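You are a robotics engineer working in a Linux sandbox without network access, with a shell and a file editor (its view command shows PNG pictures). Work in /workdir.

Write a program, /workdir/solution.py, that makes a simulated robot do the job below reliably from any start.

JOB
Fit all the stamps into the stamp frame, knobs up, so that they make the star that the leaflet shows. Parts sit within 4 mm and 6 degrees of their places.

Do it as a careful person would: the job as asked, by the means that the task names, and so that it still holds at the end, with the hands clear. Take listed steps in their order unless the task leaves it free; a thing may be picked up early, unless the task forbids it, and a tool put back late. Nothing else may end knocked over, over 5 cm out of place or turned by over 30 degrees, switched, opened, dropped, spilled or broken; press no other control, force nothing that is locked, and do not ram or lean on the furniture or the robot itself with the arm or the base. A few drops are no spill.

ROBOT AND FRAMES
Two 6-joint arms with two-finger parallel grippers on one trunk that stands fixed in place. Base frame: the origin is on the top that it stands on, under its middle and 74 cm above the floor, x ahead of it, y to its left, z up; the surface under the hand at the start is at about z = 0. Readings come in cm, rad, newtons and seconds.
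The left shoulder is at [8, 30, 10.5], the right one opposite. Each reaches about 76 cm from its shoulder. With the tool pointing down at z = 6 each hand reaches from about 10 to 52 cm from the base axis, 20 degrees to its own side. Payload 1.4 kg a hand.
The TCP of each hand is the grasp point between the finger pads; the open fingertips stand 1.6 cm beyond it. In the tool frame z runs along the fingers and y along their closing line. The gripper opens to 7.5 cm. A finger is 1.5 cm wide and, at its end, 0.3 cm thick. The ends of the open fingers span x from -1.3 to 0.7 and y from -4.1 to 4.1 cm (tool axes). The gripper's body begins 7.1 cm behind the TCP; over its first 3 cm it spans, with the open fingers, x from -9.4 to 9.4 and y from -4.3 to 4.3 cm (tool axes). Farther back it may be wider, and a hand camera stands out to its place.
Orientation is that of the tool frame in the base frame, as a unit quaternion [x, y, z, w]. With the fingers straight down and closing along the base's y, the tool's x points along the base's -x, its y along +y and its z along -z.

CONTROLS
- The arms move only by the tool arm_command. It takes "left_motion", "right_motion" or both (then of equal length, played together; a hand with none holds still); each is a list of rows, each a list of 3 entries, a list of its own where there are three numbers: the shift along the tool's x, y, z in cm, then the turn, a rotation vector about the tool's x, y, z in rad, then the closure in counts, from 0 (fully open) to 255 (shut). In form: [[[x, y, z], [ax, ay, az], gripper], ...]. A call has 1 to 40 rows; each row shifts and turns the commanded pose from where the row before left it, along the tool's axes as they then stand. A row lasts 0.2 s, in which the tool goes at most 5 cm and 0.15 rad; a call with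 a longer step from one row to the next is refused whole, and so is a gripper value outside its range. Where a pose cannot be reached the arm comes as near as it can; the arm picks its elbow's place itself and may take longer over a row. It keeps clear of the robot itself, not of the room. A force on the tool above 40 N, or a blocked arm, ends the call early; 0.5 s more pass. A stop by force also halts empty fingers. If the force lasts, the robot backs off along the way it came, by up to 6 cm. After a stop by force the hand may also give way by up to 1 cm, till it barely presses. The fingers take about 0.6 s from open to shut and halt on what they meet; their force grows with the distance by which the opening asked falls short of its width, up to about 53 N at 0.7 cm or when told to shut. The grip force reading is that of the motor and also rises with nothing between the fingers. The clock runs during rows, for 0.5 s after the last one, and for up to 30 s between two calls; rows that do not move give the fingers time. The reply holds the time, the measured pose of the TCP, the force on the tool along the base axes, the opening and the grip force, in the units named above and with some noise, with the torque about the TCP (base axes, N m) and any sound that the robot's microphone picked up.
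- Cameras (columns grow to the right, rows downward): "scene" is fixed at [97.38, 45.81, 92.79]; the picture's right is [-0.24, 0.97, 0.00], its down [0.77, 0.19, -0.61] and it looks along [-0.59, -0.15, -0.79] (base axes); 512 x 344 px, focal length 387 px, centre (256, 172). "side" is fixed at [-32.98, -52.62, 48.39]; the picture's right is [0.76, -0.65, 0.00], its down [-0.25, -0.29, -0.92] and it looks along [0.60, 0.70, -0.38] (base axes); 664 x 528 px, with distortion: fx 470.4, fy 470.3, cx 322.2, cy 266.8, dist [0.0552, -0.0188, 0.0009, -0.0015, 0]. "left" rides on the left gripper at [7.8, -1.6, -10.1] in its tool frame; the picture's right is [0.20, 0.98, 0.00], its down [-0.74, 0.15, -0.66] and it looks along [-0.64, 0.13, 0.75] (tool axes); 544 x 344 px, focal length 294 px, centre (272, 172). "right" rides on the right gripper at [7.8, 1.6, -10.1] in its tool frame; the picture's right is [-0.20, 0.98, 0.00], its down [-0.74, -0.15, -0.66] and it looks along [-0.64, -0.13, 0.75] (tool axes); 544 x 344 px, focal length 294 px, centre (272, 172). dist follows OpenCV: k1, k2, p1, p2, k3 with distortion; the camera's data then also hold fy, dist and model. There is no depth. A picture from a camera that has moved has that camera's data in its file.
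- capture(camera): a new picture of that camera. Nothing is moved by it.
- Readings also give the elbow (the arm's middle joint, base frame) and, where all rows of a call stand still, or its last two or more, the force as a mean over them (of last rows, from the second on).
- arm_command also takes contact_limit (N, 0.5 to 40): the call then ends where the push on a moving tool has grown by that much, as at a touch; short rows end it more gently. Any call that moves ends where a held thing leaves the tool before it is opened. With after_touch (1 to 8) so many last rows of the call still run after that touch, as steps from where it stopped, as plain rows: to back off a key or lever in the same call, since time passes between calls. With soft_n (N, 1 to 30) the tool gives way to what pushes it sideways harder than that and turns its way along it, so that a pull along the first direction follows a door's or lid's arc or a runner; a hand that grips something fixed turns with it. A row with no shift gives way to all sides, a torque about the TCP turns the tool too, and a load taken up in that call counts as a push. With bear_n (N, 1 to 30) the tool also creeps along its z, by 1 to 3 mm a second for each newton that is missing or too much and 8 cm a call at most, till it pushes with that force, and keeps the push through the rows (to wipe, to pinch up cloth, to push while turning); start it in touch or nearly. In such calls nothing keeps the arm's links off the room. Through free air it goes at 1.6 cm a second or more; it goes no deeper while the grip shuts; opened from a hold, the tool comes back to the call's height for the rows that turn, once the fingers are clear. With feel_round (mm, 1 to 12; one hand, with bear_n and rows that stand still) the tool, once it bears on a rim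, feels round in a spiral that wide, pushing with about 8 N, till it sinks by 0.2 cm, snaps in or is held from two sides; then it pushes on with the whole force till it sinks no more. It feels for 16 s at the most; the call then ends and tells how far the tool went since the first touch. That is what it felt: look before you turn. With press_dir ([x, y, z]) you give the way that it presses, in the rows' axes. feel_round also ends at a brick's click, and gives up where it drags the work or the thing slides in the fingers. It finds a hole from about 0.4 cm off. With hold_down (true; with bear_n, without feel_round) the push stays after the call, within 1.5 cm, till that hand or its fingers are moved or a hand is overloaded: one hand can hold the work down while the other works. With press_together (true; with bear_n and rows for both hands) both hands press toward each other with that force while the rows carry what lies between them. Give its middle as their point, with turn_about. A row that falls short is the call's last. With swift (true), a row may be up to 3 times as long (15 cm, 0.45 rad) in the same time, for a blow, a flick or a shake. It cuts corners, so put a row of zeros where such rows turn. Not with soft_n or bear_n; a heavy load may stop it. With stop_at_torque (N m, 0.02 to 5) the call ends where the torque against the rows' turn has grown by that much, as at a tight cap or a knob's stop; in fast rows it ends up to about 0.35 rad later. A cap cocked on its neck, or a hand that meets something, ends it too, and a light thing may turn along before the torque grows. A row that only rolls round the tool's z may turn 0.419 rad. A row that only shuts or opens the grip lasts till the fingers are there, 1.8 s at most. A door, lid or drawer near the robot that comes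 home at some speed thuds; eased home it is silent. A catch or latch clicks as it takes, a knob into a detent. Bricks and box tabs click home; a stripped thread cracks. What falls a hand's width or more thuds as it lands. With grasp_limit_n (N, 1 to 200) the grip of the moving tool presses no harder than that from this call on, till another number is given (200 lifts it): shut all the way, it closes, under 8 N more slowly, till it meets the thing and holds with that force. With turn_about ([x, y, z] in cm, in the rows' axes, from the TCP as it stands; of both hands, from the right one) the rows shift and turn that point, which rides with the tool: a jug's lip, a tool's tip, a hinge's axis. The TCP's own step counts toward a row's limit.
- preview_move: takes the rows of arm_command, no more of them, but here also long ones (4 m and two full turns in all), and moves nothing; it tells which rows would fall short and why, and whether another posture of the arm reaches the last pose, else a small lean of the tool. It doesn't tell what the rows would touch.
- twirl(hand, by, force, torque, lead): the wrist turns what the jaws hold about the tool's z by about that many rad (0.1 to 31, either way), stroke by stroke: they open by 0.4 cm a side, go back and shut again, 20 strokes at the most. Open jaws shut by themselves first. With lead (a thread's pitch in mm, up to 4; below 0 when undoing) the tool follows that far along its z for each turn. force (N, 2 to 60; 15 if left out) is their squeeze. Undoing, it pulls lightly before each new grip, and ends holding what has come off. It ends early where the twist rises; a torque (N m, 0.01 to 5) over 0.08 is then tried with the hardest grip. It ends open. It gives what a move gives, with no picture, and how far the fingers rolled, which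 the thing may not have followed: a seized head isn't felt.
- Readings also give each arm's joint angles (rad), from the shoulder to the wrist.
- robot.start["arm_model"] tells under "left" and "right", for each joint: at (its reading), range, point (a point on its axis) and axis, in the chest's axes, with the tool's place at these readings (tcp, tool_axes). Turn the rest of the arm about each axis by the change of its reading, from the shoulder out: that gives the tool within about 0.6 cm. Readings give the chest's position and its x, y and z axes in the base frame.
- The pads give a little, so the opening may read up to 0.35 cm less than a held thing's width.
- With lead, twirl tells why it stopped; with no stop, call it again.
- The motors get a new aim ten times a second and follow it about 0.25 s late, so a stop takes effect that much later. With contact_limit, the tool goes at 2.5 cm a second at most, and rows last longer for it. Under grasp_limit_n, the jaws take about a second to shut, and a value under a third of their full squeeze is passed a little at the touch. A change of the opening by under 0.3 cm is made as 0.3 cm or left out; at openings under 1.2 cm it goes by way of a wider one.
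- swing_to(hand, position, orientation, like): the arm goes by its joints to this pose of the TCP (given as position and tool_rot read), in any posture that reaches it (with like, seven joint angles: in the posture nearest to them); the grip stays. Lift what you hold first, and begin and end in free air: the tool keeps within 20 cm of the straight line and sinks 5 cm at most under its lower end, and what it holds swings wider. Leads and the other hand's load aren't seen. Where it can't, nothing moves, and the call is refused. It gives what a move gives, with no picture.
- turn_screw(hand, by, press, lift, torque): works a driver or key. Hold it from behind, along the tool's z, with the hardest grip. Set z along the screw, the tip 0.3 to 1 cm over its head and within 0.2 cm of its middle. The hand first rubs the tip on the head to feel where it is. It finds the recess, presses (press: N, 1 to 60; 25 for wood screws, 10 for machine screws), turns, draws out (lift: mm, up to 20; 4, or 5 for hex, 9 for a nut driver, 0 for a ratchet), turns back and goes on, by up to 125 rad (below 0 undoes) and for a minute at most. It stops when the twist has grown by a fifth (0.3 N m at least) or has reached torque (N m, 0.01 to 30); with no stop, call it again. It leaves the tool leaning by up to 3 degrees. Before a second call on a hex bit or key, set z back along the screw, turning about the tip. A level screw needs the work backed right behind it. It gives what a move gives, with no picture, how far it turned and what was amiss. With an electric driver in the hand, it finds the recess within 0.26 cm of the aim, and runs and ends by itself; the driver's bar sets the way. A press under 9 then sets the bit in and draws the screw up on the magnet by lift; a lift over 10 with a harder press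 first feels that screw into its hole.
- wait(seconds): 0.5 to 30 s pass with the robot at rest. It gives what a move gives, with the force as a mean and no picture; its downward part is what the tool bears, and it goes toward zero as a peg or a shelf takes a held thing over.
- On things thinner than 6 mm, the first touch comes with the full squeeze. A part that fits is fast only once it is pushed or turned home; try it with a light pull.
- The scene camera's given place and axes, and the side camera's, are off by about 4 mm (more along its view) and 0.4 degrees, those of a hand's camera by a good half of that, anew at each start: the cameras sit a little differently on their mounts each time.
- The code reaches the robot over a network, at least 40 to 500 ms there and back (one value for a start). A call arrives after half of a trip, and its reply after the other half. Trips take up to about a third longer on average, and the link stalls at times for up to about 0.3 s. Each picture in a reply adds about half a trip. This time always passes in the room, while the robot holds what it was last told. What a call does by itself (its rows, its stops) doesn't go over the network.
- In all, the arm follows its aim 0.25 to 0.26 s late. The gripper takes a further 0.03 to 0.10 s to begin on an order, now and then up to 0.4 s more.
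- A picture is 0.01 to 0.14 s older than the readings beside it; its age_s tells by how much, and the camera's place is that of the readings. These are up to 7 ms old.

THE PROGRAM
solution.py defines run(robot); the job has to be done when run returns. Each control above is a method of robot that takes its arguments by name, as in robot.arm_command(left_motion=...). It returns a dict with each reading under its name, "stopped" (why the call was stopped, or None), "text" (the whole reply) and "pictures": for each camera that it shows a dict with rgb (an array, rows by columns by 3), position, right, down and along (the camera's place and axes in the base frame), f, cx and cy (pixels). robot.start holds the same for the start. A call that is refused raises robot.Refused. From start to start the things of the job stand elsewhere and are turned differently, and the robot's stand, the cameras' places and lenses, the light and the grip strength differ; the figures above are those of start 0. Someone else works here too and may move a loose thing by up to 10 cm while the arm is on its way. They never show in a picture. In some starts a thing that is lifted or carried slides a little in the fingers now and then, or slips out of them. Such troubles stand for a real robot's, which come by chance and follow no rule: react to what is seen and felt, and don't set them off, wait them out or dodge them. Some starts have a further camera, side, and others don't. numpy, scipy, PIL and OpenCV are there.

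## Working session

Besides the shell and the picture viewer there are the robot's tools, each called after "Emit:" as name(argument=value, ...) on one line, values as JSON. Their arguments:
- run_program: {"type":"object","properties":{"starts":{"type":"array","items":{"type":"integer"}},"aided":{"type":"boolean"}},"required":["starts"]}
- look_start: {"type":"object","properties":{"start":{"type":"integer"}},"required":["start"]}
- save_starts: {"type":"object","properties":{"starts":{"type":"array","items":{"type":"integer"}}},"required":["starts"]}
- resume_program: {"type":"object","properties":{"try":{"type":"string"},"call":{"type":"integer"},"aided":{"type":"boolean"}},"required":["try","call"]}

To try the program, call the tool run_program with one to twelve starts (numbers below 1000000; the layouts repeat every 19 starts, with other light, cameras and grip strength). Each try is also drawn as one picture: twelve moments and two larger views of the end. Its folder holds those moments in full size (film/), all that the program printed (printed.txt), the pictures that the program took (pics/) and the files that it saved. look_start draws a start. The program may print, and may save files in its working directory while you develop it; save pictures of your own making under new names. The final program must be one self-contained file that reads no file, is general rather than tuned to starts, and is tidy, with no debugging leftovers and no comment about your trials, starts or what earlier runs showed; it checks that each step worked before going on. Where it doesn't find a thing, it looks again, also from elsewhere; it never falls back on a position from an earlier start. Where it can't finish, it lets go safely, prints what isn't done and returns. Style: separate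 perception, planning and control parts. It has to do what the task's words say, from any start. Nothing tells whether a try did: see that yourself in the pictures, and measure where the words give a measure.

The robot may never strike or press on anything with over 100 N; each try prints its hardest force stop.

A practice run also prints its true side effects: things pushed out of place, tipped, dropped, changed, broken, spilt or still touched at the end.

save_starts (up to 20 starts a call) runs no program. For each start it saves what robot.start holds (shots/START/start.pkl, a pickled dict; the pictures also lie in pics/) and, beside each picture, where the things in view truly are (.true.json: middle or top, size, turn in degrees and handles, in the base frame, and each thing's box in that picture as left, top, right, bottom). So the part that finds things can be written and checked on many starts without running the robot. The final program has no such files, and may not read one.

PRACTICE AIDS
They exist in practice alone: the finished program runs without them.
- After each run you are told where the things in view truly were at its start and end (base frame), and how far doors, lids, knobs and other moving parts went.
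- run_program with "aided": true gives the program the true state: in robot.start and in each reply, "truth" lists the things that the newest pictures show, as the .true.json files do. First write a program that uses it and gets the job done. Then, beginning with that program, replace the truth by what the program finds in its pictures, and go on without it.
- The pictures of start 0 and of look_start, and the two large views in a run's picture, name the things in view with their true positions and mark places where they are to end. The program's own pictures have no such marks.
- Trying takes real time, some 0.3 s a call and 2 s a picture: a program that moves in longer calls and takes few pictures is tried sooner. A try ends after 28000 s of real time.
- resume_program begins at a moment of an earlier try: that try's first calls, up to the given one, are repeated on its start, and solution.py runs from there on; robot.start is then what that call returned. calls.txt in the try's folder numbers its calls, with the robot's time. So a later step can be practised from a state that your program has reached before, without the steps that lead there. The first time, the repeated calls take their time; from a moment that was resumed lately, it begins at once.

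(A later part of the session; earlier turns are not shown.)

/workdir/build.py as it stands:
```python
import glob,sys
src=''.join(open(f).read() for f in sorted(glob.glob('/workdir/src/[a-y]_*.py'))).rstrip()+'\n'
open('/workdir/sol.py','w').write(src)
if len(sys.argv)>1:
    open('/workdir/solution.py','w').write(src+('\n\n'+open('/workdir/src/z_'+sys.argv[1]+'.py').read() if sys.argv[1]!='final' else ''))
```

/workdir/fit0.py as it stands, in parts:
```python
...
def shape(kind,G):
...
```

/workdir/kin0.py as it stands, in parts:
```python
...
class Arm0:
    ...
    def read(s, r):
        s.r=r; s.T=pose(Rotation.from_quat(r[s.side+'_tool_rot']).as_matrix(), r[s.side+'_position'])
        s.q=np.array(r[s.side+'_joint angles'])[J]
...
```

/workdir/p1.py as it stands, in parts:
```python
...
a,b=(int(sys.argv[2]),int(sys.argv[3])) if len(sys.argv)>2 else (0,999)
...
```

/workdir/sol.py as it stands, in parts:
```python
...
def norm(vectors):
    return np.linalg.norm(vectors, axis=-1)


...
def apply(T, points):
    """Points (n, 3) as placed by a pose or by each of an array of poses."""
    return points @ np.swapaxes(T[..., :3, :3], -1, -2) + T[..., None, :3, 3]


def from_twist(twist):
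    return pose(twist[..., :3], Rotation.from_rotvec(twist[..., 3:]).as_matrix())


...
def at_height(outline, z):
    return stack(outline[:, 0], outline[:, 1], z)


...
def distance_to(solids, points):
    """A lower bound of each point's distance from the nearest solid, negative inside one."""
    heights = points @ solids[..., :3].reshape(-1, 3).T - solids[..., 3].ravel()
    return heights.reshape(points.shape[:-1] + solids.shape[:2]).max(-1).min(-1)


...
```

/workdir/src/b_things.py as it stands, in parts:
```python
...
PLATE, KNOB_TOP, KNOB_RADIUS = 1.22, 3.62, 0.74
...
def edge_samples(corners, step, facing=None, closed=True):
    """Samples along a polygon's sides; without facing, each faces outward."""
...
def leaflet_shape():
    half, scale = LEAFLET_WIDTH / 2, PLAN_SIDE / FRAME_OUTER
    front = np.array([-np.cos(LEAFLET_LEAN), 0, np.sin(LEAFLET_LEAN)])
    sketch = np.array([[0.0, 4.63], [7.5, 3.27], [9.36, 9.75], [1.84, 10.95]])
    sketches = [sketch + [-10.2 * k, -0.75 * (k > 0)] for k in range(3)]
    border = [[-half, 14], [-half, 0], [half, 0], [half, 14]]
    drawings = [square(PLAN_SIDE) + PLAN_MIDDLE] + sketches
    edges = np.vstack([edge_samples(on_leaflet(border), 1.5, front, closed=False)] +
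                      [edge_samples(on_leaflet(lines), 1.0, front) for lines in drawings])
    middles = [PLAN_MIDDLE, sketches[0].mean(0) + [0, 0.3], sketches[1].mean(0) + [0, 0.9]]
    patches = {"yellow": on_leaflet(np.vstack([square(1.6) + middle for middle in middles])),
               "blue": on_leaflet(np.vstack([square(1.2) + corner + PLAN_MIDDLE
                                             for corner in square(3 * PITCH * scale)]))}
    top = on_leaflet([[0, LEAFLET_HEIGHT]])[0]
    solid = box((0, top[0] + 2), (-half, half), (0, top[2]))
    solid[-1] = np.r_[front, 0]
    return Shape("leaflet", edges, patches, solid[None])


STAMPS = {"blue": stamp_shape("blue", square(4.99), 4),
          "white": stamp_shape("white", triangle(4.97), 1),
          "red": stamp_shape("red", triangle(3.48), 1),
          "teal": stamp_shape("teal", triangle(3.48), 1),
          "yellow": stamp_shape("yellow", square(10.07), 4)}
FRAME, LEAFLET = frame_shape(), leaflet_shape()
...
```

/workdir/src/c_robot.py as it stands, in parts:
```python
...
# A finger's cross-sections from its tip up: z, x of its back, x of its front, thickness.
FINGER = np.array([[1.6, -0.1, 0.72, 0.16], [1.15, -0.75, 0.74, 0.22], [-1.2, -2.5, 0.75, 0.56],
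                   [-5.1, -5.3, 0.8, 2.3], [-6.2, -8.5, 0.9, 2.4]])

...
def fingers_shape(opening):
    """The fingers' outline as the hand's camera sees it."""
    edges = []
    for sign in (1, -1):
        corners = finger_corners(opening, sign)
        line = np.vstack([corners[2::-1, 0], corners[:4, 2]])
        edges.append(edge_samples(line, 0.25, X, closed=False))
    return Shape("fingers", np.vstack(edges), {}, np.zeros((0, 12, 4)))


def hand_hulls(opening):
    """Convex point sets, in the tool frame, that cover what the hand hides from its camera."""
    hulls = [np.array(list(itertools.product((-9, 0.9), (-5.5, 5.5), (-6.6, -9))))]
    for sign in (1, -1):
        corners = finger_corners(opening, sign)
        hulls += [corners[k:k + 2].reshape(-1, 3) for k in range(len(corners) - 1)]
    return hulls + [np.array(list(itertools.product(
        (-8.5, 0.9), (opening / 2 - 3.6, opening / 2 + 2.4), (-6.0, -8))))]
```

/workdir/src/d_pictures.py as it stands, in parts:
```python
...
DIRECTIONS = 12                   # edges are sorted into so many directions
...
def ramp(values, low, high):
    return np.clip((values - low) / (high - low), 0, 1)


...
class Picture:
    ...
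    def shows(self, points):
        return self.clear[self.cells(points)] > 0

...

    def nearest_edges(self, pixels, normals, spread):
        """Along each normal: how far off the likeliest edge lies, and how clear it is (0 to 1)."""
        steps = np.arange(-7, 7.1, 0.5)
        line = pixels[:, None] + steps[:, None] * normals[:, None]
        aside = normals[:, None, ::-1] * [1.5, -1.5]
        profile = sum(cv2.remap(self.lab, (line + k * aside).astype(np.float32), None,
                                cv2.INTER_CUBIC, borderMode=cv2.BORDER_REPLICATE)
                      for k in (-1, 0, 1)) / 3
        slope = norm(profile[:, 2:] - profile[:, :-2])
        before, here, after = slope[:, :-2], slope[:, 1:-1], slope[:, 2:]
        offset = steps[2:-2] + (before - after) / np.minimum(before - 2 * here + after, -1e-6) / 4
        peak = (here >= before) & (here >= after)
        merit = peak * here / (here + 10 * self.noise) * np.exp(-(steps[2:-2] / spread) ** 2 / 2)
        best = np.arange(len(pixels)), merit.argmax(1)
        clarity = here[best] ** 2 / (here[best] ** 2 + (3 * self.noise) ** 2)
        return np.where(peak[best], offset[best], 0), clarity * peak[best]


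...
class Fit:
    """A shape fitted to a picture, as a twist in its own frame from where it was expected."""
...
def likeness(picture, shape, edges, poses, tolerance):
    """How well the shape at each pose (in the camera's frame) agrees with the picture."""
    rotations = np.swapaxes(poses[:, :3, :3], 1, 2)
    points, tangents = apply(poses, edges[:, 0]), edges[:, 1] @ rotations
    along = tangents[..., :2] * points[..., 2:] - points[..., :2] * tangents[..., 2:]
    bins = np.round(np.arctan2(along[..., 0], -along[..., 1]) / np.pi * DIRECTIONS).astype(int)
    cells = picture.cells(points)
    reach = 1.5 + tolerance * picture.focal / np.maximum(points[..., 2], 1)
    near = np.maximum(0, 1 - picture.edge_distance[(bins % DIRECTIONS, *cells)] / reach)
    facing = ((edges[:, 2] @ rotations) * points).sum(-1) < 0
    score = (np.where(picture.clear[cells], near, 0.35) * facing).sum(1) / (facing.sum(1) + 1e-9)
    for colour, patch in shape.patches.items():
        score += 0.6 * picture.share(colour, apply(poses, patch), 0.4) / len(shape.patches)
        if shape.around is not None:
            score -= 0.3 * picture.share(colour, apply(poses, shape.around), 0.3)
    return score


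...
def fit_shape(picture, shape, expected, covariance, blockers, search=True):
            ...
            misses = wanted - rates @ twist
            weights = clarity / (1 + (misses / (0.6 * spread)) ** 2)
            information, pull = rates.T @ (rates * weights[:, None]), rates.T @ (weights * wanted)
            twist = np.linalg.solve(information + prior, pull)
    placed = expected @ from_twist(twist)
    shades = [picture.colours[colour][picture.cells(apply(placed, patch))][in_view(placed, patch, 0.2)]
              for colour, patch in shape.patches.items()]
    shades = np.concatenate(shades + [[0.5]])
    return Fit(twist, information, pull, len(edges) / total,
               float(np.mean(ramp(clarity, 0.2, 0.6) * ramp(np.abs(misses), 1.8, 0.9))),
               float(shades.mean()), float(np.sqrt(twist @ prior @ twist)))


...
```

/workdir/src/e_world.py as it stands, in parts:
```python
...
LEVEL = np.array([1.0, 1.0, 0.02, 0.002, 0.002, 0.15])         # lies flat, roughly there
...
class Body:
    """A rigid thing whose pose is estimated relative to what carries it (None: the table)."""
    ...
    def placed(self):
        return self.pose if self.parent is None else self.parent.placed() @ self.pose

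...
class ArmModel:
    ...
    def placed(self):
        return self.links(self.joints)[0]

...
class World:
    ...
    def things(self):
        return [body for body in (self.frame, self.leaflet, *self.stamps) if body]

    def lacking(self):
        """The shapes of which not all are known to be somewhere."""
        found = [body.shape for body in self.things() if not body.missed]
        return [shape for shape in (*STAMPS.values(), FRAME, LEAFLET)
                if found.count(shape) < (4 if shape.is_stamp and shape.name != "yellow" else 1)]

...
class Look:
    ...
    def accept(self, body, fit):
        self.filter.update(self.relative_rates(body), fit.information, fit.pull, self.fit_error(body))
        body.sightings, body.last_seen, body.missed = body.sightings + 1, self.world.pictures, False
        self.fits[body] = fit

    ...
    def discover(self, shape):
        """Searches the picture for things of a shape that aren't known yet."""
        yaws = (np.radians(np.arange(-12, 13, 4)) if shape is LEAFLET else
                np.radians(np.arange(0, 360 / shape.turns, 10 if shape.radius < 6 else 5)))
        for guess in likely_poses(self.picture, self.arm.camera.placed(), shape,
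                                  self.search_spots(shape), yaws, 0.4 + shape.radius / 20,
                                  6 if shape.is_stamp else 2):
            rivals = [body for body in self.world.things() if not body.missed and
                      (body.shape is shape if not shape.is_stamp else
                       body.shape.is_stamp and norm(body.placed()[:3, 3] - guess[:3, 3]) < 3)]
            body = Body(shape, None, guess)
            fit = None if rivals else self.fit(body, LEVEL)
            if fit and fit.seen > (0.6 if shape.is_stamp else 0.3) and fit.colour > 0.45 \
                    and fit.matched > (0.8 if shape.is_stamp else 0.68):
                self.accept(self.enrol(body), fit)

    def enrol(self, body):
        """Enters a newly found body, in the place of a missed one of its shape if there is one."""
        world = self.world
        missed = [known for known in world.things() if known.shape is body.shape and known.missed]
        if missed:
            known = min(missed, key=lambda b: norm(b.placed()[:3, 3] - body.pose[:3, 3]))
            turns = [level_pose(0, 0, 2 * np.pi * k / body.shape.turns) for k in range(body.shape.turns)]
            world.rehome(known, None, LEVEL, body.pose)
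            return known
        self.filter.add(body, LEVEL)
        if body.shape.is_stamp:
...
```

View /workdir/v/a.png

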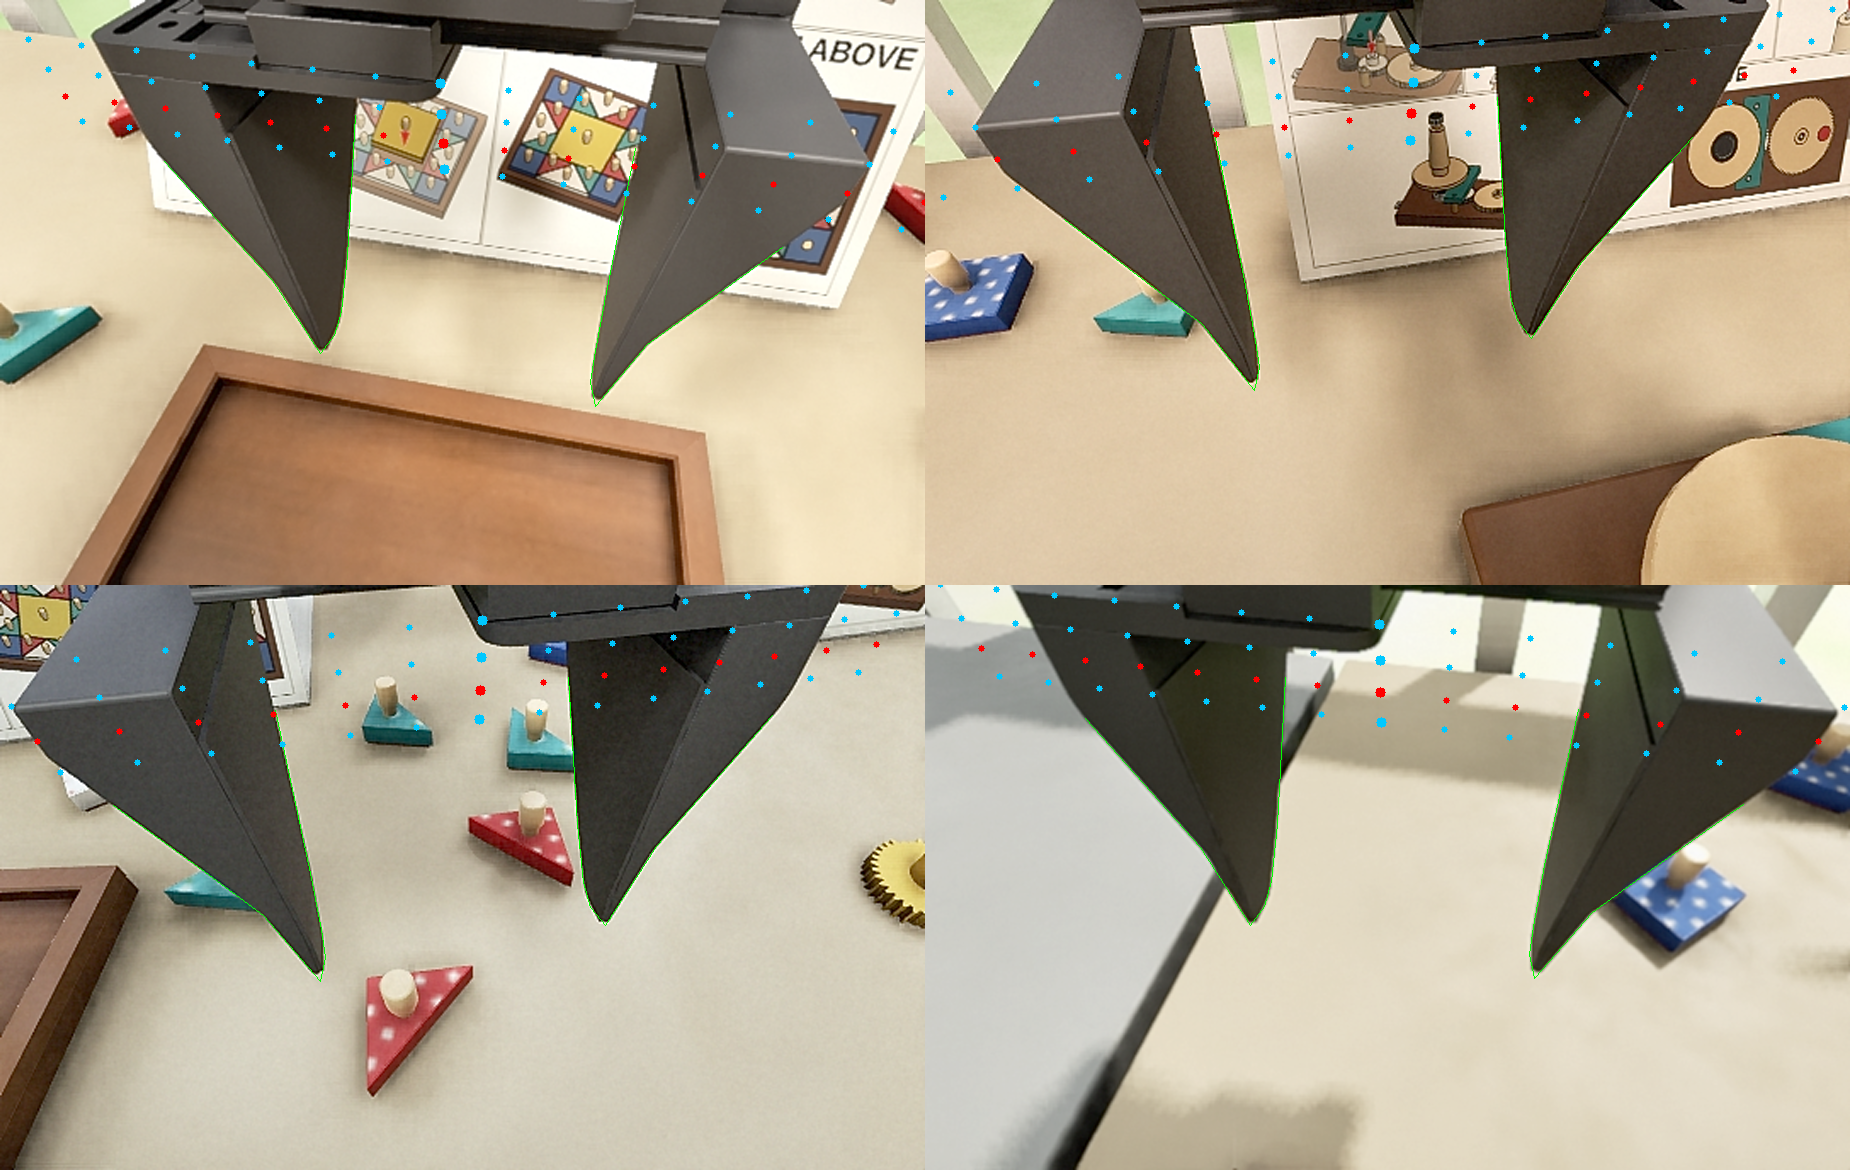

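```bash
cd /workdir; python3 - <<'E'
import re
def sub(f,a,b):
    s=open(f).read(); assert a in s,(f,a); open(f,'w').write(s.replace(a,b))
f='src/c_robot.py'
sub(f,'''FINGER = np.array([[1.6, -0.1, 0.72, 0.16], [1.15, -0.75, 0.74, 0.22], [-1.2, -2.5, 0.75, 0.56],
                   [-5.1, -5.3, 0.8, 2.3], [-6.2, -8.5, 0.9, 2.4]])''','''FINGER = np.array([[1.57, -0.02, 0.69, 0.15], [1.26, -0.69, 0.7, 0.2], [-0.03, -1.79, 0.72, 0.42],
                   [-1.49, -2.76, 0.75, 0.67], [-4.73, -4.9, 0.82, 1.95], [-6.6, -8.5, 0.9, 2.6],
                   [-9.0, -8.5, 0.9, 2.6]])''')
sub(f,'''        line = np.vstack([corners[2::-1, 0], corners[:4, 2]])
        edges.append(edge_samples(line, 0.25, X, closed=False))''','''        line = np.vstack([corners[3::-1, 0], corners[:5, 2]])
        edges.append(edge_samples(line, 0.25, X, closed=False))''')
sub(f,'''    hulls = [np.array(list(itertools.product((-9, 0.9), (-5.5, 5.5), (-6.6, -9))))]
''','''    rail = (-9, 0.8), (-5, 5), (-7.4, -9)
    carriage = (-9, 0.8), (opening / 2 - 3.9, opening / 2 + 3), (-6.65, -9)
    hulls = [np.array(list(itertools.product(*extent))) for extent in (rail, carriage)]
''')
sub(f,'''    return hulls + [np.array(list(itertools.product(
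        (-8.5, 0.9), (opening / 2 - 3.6, opening / 2 + 2.4), (-6.0, -8))))]''','    return hulls')
f='src/b_things.py'
sub(f,"sketches = [sketch + [-10.2 * k, -0.75 * (k > 0)] for k in range(3)]","sketches = [sketch + shift for shift in ((0, 0), (-9.7, -1.4), (-19.9, -1.4))]")
sub(f,"sketches[1].mean(0) + [0, 0.9]]","sketches[1].mean(0) + [0, 1.2]]")
f='src/d_pictures.py'
sub(f,'''    def nearest_edges(self''','''    def edge_gap(self, points, normals):
        """How many pixels each point lies from an edge that runs across its normal."""
        bins = np.round(np.arctan2(normals[..., 1], normals[..., 0]) / np.pi * DIRECTIONS)
        return self.edge_distance[(bins.astype(int) % DIRECTIONS, *self.cells(points))]

    def nearest_edges(self''')
sub(f,'''    bins = np.round(np.arctan2(along[..., 0], -along[..., 1]) / np.pi * DIRECTIONS).astype(int)
    cells = picture.cells(points)
''','')
sub(f,"picture.edge_distance[(bins % DIRECTIONS, *cells)] / reach)","picture.edge_gap(points, along[..., ::-1] * [1, -1]) / reach)")
sub(f,"score = (np.where(picture.clear[cells], near, 0.35)","score = (np.where(picture.shows(points), near, 0.35)")
sub(f,'''    return Fit(twist, information, pull, len(edges) / total,
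               float(np.mean(ramp(clarity, 0.2, 0.6) * ramp(np.abs(misses), 1.8, 0.9))),
''','''    matched = ramp(picture.edge_gap(apply(placed, edges[:, 0]), normals), 2.5, 1.5)
    return Fit(twist, information, pull, len(edges) / total,
               float(np.mean(matched * ramp(np.abs(misses), 2.0, 1.0))),
''')
f='src/e_world.py'
sub(f,"for shape in (*STAMPS.values(), FRAME, LEAFLET)","for shape in (LEAFLET, FRAME, *STAMPS.values())")
sub(f,"found = [body.shape for body in self.things() if not body.missed]","found = [body.shape for body in self.things() if body.sightings > 1 and not body.missed]")
sub(f,'''            rivals = [body for body in self.world.things() if not body.missed and
                      (body.shape is shape if not shape.is_stamp else
                       body.shape.is_stamp and norm(body.placed()[:3, 3] - guess[:3, 3]) < 3)]
            body = Body(shape, None, guess)
            fit = None if rivals else self.fit(body, LEVEL)
            if fit and fit.seen > (0.6 if shape.is_stamp else 0.3) and fit.colour > 0.45 \\
                    and fit.matched > (0.8 if shape.is_stamp else 0.68):
                self.accept(self.enrol(body), fit)
''','''            body = Body(shape, None, guess)
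            fit = self.fit(body, LEVEL) if self.has_room(shape, guess) else None
            if fit and fit.seen > (0.6 if shape.is_stamp else 0.3) and fit.colour > 0.45 \\
                    and fit.matched > (0.7 if shape.is_stamp else 0.6) \\
                    and self.has_room(shape, guess @ from_twist(fit.twist)):
                self.accept(self.enrol(body), fit)

    def has_room(self, shape, placed):
        """Whether such a thing can be there, beside all that is known."""
        known = [body for body in self.world.things() if not body.missed]
        if not shape.is_stamp:
            return all(body.shape is not shape for body in known)
        solids = np.vstack([self.world.fixtures] + [body.solids() for body in known])
        core = apply(placed, at_height(np.vstack([0.5 * shape.outline, [0, 0]]), PLATE / 2))
        return distance_to(solids, core).min() > 0
''')
E
python3 build.py; for s in 0 5 6 12; do python3 p1.py runs/004_start$s 0 27; cp v/a.png v/s$s.png; done
```

```text
0 l 0.65s 0 fi*92 le*77 fr*78 | missed []
0 r 0.73s 1 fi*90 bl*84 | missed []
3 r 0.62s 3 le96 wh*95 te*82 | missed []
5 r 0.36s 6 wh87 fr97 bl91 wh*94 re*82 te*95 | missed []
7 r 0.38s 7 fr94 wh94 te90 wh100 le93 re*87 | missed []
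9 r 0.34s 9 wh89 wh88 bl*89 te*90 | missed []
11 r 0.35s 9 te99 bl89 re85 te87 fr93 bl89 | missed []
13 r 0.52s 9 bl83 te95 wh90 wh89 te93 fr90 | missed []
17 l 0.29s 9 wh91 te95 te92 wh86 bl86 re84 | missed []
19 l 0.39s 9 wh80 fr83 te81 wh93 bl90 te94 le90 | missed []
21 l 0.45s 9 fr73 wh99 re91 le87 | missed []
23 l 0.49s 12 fr79 le75 bl*78 re*84 te*96 | missed []
25 l 0.59s 16 re82 te89 le85 bl*85 wh*94 wh*94 re*92 | missed []
27 l 0.12s 16 wh94 bl82 wh93 re93 bl88 | missed []
29 l 0.09s 16 wh94 bl95 | missed []
31 l 0.16s 17 wh82 wh96 bl86 ye*96 | missed []
33 l 0.19s 17 ye89 fr73 wh94 te90 re81 | missed []
35 l 0.14s 17 fr86 ye92 wh88 te86 le83 | missed []
37 l 0.15s 17 fr88 ye94 wh90 wh91 bl92 le95 | missed []
39 l 0.20s 17 fr91 te94 wh93 te88 wh96 re74 bl90 | missed []
41 l 0.15s 17 fr89 re91 wh88 bl82 le89 | missed []
43 l 0.12s 17 fr83 re93 te88 te89 le100 | missed []
46 l 0.14s 17 fr94 te82 ye92 wh93 | missed []
48 l 0.15s 17 fr76 te88 te87 wh94 le86 | missed []
50 l 0.10s 17 fr85 ye100 wh88 | missed []
52 l 0.49s 17 te88 re72 le94 fr90 | missed []
54 l 0.20s 17 fr94 te100 te75 wh95 re72 | missed []
56 l 0.14s 17 fr88 wh95 le77 | missed []
58 l 0.19s 17 fr90 te90 wh94 re73 bl71 le77 | missed []
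60 l 0.12s 17 fr88 te92 wh79 bl70 | missed []
62 l 0.14s 17 fr90 te94 wh89 le77 | missed []
64 l 0.15s 17 fr85 ye98 wh83 le89 | missed []
frame 24 [37.12 28.    0.01] -0.6 [ 5.82 -2.4 ] -0.6
leaflet 17 [53.59 29.76  0.  ] 0.3 [0. 0.] 0.0
blue 5 [55.03 -8.22  0.  ] -1.7 [-0.17 -0.52] -0.7
white 10 [43.79  4.06  0.  ] -54.5 [ 0.06 -0.46] -0.5
teal 3 [ 51.75 -19.36  -0.  ] 117.9 [-10.62 -20.6 ] -86.1
white 9 [29.1   1.03  0.  ] -32.2 [ 0.04 -0.27] -0.2
red 3 [62.32  0.68 -0.  ] -156.7 [-0.05 -0.56] -0.7
teal 11 [31.23 11.83 -0.01] 65.5 [ 0.08 -0.24] -0.5
red 4 [15.5  7.3  0. ] 177.3 [ 0.04 -0.14] -0.7
blue 6 [ 31.75 -14.03  -0.01] 45.9 [-0.15 -0.33] -1.1
teal 5 [ 12.6  -11.07   0.01] -17.8 [-0.04 -0.18] -0.8
blue 3 [47.71 76.02 -0.  ] 82.4 [ 0.71 -0.48] -0.6
red 8 [43.17 60.5  -0.01] -156.4 [ 0.6  -0.44] -0.4
teal 10 [42.66 51.91 -0.  ] 109.2 [ 0.45 -0.4 ] -0.8
blue 5 [25.61 74.5  -0.01] 38.6 [ 0.61 -0.2 ] -0.4
white 9 [29.47 57.21  0.01] -109.0 [ 0.55 -0.26] 0.0
white 9 [17.28 65.29  0.01] 94.1 [ 0.55 -0.17] 0.1
red 1 [63.31 57.09  0.  ] -27.5 [ 0.48 -0.54] -0.5
yellow 7 [12.82 50.49 -0.  ] 30.0 [0. 0.] 0.0
9.574301 ['red']
[-0.16  0.16  0.01  2.47 -2.25 -2.35] [0.   0.08 0.51 0.47 0.04 0.  ] [ 1.61 -0.01 -0.56] [ 0.25 -0.67  0.  ] [-0.06  0.16 -0.28 -0.   -0.   -0.  ] [0.03 0.01 0.01]
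[ 0.43 -0.12  0.04 -2.28  0.16 -0.44] [0.   0.29 0.07 0.04 0.   0.  ] [-1.14 -0.15 -0.34] [-0.1  -0.52  0.  ] [ 0.22 -0.15 -0.18  0.   -0.   -0.  ] [-0.02  0.01  0.  ]
0 l 0.98s 2 fi*93 wh*93 wh*86 | missed []
0 r 0.78s 3 fi*93 bl*85 | missed []
3 r 0.88s 5 bl88 le*81 re*78 te*89 | missed []
5 r 0.92s 6 te92 re83 le86 fr*92 te*91 | missed []
7 r 0.39s 7 fr85 te91 te91 le90 bl*91 | missed []
9 r 0.59s 9 te62 te89 re78 re*90 te*94 | missed []
11 r 0.64s 10 re92 te95 te86 bl85 bl74 wh*89 | missed []
13 r 0.62s 10 te95 re85 wh91 bl85 te90 te89 re74 fr89 | missed []
15 r 0.83s 10 te96 re90 re76 | missed []
17 r 0.95s 10 te92 bl85 | missed []
21 l 0.63s 11 te82 te91 fr94 re86 wh98 re79 te81 wh*82 | missed []
23 l 0.51s 11 fr82 te95 re85 wh85 bl82 le77 | missed []
25 l 0.52s 11 fr89 le79 | missed []
27 l 0.67s 14 wh82 le79 bl*92 re*84 re*92 | missed []
29 l 0.14s 14 re96 wh91 bl92 wh83 re88 | missed []
31 l 0.11s 14 wh98 wh94 | missed []
33 l 0.09s 14  | missed []
35 l 0.15s 15 wh94 bl*98 | missed []
37 l 0.20s 16 bl98 re84 wh82 re84 ye*96 | missed []
39 l 0.22s 17 ye95 bl97 fr97 re89 wh84 bl80 le94 te*90 | missed []
41 l 0.18s 17 fr90 ye98 re74 bl94 wh93 wh83 le77 | missed []
43 l 0.19s 17 fr87 ye86 te91 re84 te84 bl85 re79 re73 le99 | missed []
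45 l 0.17s 17 fr81 bl94 te82 te94 te88 le82 | missed []
47 l 0.14s 17 fr83 bl94 wh90 le95 | missed []
50 l 0.17s 17 fr94 te71 bl86 re70 le83 | missed []
52 l 0.12s 17 fr89 le77 | missed []
54 l 0.13s 17 fr91 te78 le82 | missed []
56 l 0.16s 17 fr86 te91 re89 ye100 bl89 re79 le96 | missed []
58 l 0.15s 17 fr95 te82 bl76 le99 | missed []
60 l 0.12s 17 fr95 bl88 le86 | missed []
62 l 0.19s 17 te89 fr96 bl84 re86 wh86 re81 le83 | missed []
64 l 0.16s 17 fr91 te78 re81 ye96 wh90 wh79 le85 | missed []
66 l 0.14s 17 fr82 te96 re70 le88 | missed []
68 l 0.12s 17 fr79 re72 le74 | missed []
frame 21 [35.74 20.73  0.01] 1.1 [-0.16 -0.27] 0.1
leaflet 21 [51.36 21.62  0.  ] 0.6 [0. 0.] 0.0
white 7 [31.42 67.58  0.01] 149.3 [ 0.01 -0.24] -0.7
white 8 [43.72 66.4   0.  ] -71.2 [-0.   -0.33] -0.2
blue 6 [ 43.41 -32.13   0.  ] 47.3 [-0.59 -0.23] 0.3
red 10 [45.12 -3.64 -0.02] -169.0 [-0.4 -0.3] 0.0
teal 9 [33.95  1.37 -0.  ] 153.7 [ 8.1  -0.79] 98.7
teal 8 [25.49  2.    0.01] 55.0 [-0.36 -0.16] 0.0
blue 4 [12.71 11.33 -0.01] 87.2 [-0.29 -0.17] 0.2
red 5 [ 22.67 -17.28   0.  ] 163.6 [-0.51 -0.17] -0.4
teal 6 [ 23.67 -24.53   0.01] -52.3 [-0.45 -0.15] -0.3
white 4 [13.11 -7.85  0.  ] 94.3 [-0.41 -0.12] -0.7
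white 2 [ 53.97 -18.57   0.  ] -114.2 [-0.47 -0.41] -0.2
blue 9 [51.21 48.15 -0.01] 67.2 [-0.09 -0.35] -0.8
red 7 [60.88 64.66  0.  ] 162.8 [-0.08 -0.43] -0.2
red 9 [40.11 49.98 -0.  ] 140.6 [-0.06 -0.22] -0.4
blue 4 [16.66 51.07 -0.  ] 79.6 [-0.04 -0.13] -0.4
yellow 6 [28.91 44.77  0.  ] 20.1 [0. 0.] 0.0
teal 9 [39.97 41.64 -0.  ] 138.4 [-0.17 -0.28] -0.6
7.270301 []
[ 0.58  0.33 -0.75 -0.74  0.88  0.57] [0.   0.27 0.43 0.43 0.03 0.  ] [-0.56 -0.11 -0.52] [-0.12 -0.79  0.  ] [ 0.43  0.24  0.07 -0.    0.   -0.  ] [-0.   -0.03 -0.01]
[ 0.19 -0.13 -0.09 -0.73 -0.75 -1.04] [ 0.    0.4   0.15  0.04 -0.    0.  ] [-0.66  0.03 -0.61] [-0.02 -1.11  0.  ] [-0.15 -0.1  -0.27 -0.   -0.    0.  ] [0.   0.01 0.01]
0 l 0.60s 2 fi*90 bl*80 wh*95 | missed []
0 r 0.63s 5 fi*91 re*73 re*85 te*88 | missed []
3 r 0.80s 5 te86 re86 | missed []
5 r 0.74s 6 te81 re80 le*80 fr*90 wh*83 | missed []
7 r 0.52s 7 fr79 wh89 wh80 le97 ye*86 | missed []
9 r 0.34s 7 fr82 wh62 le82 | missed []
11 r 0.42s 10 fr89 wh81 le100 bl*86 wh*86 te*84 | missed []
13 r 0.67s 12 te75 wh86 bl75 te68 bl*76 te*80 | missed []
15 r 0.52s 12 wh79 te88 bl77 fr74 re83 re69 | missed []
17 r 0.56s 12 wh85 te68 te92 wh84 | missed []
19 r 0.49s 12 bl89 wh82 te70 re83 te68 re73 | missed []
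21 r 0.50s 12 bl91 re84 | missed []
23 r 0.42s 12  | missed []
27 l 0.46s 12 fr91 wh96 wh93 te92 bl77 le94 | missed []
29 l 0.54s 12 fr87 wh87 wh95 te85 re65 le75 | missed []
31 l 0.53s 13 fr99 wh90 bl75 le82 re*81 | missed []
33 l 0.59s 14 bl86 wh92 re88 le79 bl*93 | missed []
35 l 0.65s 15 bl96 re*85 | missed []
37 l 0.47s 15 re92 | missed []
39 l 0.25s 15  | missed []
41 l 0.34s 16 re84 wh*71 | missed []
43 l 0.13s 16 wh89 re81 bl92 | missed []
45 l 0.13s 16 wh89 ye93 bl89 re71 | missed []
47 l 0.19s 16 ye93 wh71 fr94 wh92 re64 | missed []
49 l 0.24s 17 ye98 bl83 bl72 te*80 | missed []
51 l 0.32s 17 te90 ye97 wh94 bl87 re72 le99 | missed ['frame']
53 l 0.15s 17 fr84 te95 ye95 bl86 te81 le79 | missed []
56 l 0.17s 17 fr78 wh93 ye96 re67 le97 | missed []
58 l 0.12s 17 fr79 wh93 le78 | missed []
60 l 0.12s 17 fr92 wh92 le77 | missed []
62 l 0.15s 17 fr86 le87 | missed []
64 l 0.20s 17 fr93 wh85 ye99 re78 bl87 bl82 le78 | missed []
66 l 0.14s 17 fr78 ye96 bl81 bl78 le91 | missed []
68 l 0.15s 17 fr85 wh89 wh89 le86 | missed []
70 l 0.18s 17 fr85 wh87 | missed []
72 l 0.17s 17 fr77 ye95 bl66 re64 le89 | missed []
74 l 0.14s 17 fr83 ye88 bl79 | missed []
frame 20 [34.5  10.47 -0.01] 3.2 [0.1  0.07] 0.2
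leaflet 18 [52.11 14.76  0.  ] 2.4 [0. 0.] 0.0
blue 7 [47.53 53.17  0.  ] 21.7 [-0.27  0.07] 0.7
white 13 [43.93 31.7  -0.  ] -109.8 [-0.09  0.12] 0.2
red 5 [ 52.62 -32.21   0.01] 70.6 [0.31 0.29] 0.6
red 5 [ 44.   -39.43   0.  ] 42.7 [0.48 0.11] 0.7
teal 6 [ 45.77 -23.68  -0.01] 64.6 [9.48 0.55] -152.4
white 8 [41.21 -8.79 -0.  ] 90.6 [0.28 0.11] 0.6
yellow 11 [28.23 31.98 -0.  ] 17.8 [0. 0.] 0.0
blue 3 [  4.73 -14.36  -0.  ] 74.3 [ 0.33 -0.16] 0.3
white 6 [ 24.99 -19.12   0.01] -99.1 [0.31 0.05] -0.1
teal 6 [ 16.38 -17.44  -0.  ] 128.5 [ 0.39 -0.03] 0.5
blue 5 [ 30.99 -31.7   -0.  ] 5.6 [0.39 0.1 ] 0.6
teal 3 [ 36.66 -24.06   0.  ] -143.1 [0.36 0.17] -0.1
red 6 [56.51 41.94  0.  ] 121.4 [-0.2   0.24] 0.4
blue 9 [33.67 44.22 -0.01] 81.1 [-0.13  0.12] 0.1
red 6 [26.18 60.   -0.  ] -101.5 [-0.15  0.04] 0.5
white 4 [12.06 48.33  0.01] 46.8 [-0.03 -0.09] 0.8
teal 3 [17.13 27.79  0.  ] -115.3 [-0.01 -0.  ] 0.7
4.677394 []
[ 0.46  0.11 -0.02  3.64  2.76 -2.38] [0.   0.17 0.23 0.36 0.09 0.  ] [ 1.59 -0.57 -0.74] [-0.43 -0.4   0.  ] [ 0.03  0.02  0.24  0.   -0.   -0.  ] [ 0.03  0.01 -0.01]
[-0.11  0.45 -0.26  3.14  1.75  1.71] [ 0.    0.05  0.44  0.26 -0.    0.  ] [ 1.81 -0.31 -0.64] [ 0.01 -0.88  0.  ] [-0.07 -0.17 -0.1  -0.   -0.   -0.  ] [-0.    0.02 -0.  ]
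0 l 0.91s 1 fi*95 bl*80 | missed []
0 r 0.70s 3 fi*89 le*78 wh*92 re*87 | missed []
3 l 0.70s 3 re74 le92 fr*62 | missed []
5 l 0.85s 6 fr75 le78 wh*71 re*71 te*83 | missed []
7 l 1.17s 8 bl79 le79 wh92 te86 re91 bl*89 re*89 | missed ['frame']
9 l 0.70s 9 bl70 re87 wh*90 | missed ['frame']
11 l 0.73s 9 wh88 bl94 | missed ['frame']
13 l 0.47s 9  | missed ['frame']
15 l 0.74s 10 re*90 | missed ['frame']
17 l 0.64s 10 re88 bl78 re87 wh90 | missed ['frame']
19 l 0.74s 10 re67 re87 le88 bl88 wh93 | missed ['frame']
21 l 0.79s 11 re81 wh90 fr64 wh79 bl90 le86 ye*75 | missed []
23 l 0.81s 12 wh94 bl88 re82 bl80 ye96 fr87 te*80 | missed []
25 l 0.56s 12 ye99 wh91 te80 le89 | missed []
29 r 0.93s 12 wh96 | missed []
31 r 0.74s 14 wh94 bl*97 te*87 | missed []
33 r 0.63s 14 te88 wh92 le83 re88 | missed []
35 r 0.63s 14 fr82 re88 te82 re77 bl82 le91 wh92 | missed []
37 r 0.56s 14 fr76 wh100 te89 bl90 re79 wh89 le79 ye88 | missed []
39 r 0.56s 14 ye98 wh94 bl85 re79 wh76 | missed []
41 r 0.47s 14 fr85 wh85 te82 le87 te89 | missed []
43 r 0.48s 15 fr84 te82 ye92 re86 le87 wh*93 | missed []
45 r 0.39s 15 fr86 te98 wh97 te77 wh91 bl89 le83 re90 | missed []
47 r 0.25s 16 re87 fr87 wh98 bl89 re85 wh89 te77 le80 te*94 | missed []
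49 r 0.16s 17 re77 te93 wh95 te78 le97 bl*96 | missed []
51 r 0.13s 17 bl94 re81 te89 bl79 te71 wh89 | missed []
53 r 0.08s 17 bl85 | missed []
56 r 0.16s 17 fr86 te94 re82 le94 | missed []
58 r 0.16s 17 fr74 te91 ye95 re78 le85 | missed []
60 r 0.17s 17 fr88 re86 wh93 bl82 re76 wh79 le79 | missed []
62 r 0.15s 17 fr74 ye86 te83 le87 | missed []
64 r 0.16s 17 fr88 re80 te91 wh96 te67 le80 | missed []
66 r 0.16s 17 fr84 ye93 wh95 bl81 re83 bl74 | missed []
68 r 0.23s 17 fr82 re88 wh91 le78 | missed []
70 r 0.12s 17 fr82 wh95 re85 le98 | missed []
72 r 0.17s 17 fr65 te93 re86 wh95 re69 bl85 le95 | missed []
74 r 0.18s 17 fr83 re84 re82 te88 le95 | missed []
frame 20 [ 30.55 -10.03  -0.02] -0.4 [-0.75 -0.43] -0.4
leaflet 24 [52.68 -9.42  0.  ] 0.4 [0. 0.] 0.0
blue 10 [62.03 30.25  0.01] 75.0 [-0.87 -0.95] -1.0
white 6 [ 47.89 -58.47   0.  ] -140.2 [-1.08 -0.61] -0.2
red 14 [ 45.73 -20.47   0.01] 119.5 [-0.87 -0.49] -0.5
white 16 [36.36 10.    0.12] -103.8 [-0.74 -0.59] -0.8
red 6 [ 23.58 -36.94   0.  ] -46.6 [-0.95 -0.44] -0.6
teal 12 [48.13 -1.91  0.03] -129.4 [-0.87 -0.58] -0.4
blue 8 [37.37 21.78 -0.02] 63.1 [-0.53 -0.42] -0.9
red 10 [46.45 23.24 -0.02] 14.4 [-0.65 -0.48] -0.6
white 7 [47.08 39.98  0.02] -28.0 [-0.55 -0.58] -1.0
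red 6 [21.62 38.04  0.  ] 20.1 [-0.36 -0.14] -0.9
yellow 9 [15.05 12.81  0.26] 69.1 [0. 0.] 0.0
teal 4 [ 14.67 -16.62   0.01] -121.9 [-0.71 -0.31] 0.1
blue 3 [ 34.97 -52.57   0.  ] 40.4 [-1.03 -0.47] -0.6
teal 6 [ 48.34 -43.7   -0.01] 11.2 [-1.02 -0.53] -0.8
white 5 [ 35.23 -29.24   0.01] -75.1 [-0.87 -0.43] -0.1
teal 4 [ 31.34 -43.88  -0.  ] -98.4 [ 6.81 -7.39] -52.4
blue 3 [  9.05 -46.57   0.  ] 48.4 [-0.95 -0.37] -0.6
19.292175 []
[-0.15 -1.54 -0.24 -1.2  -1.31  1.95] [ 0.    0.1   0.2   0.27 -0.    0.  ] [-1.13  0.34 -0.75] [-0.31 -0.37  0.  ] [-0.07  0.02  0.27  0.    0.    0.01] [-0.03 -0.06 -0.01]
[ 0.68 -0.27 -0.53 -3.08  0.81  0.89] [ 0.    0.42 -0.07  0.54  0.04  0.  ] [-2.46 -0.4  -0.42] [ 0.03 -0.3   0.  ] [-0.14 -0.12  0.15 -0.    0.   -0.  ] [ 0.01  0.08 -0.01]
```

```bash
cd /workdir; python3 p1.py runs/004_start12 0 9 >/dev/null; cp v/a.png v/b.png; python3 p1.py runs/004_start6 47 53 >/dev/null; python3 -c "
import cv2,numpy as np
cv2.imwrite('v/a.png',np.vstack([cv2.imread('v/b.png'),cv2.imread('v/a.png')]))"
```

```text
(no output)
```

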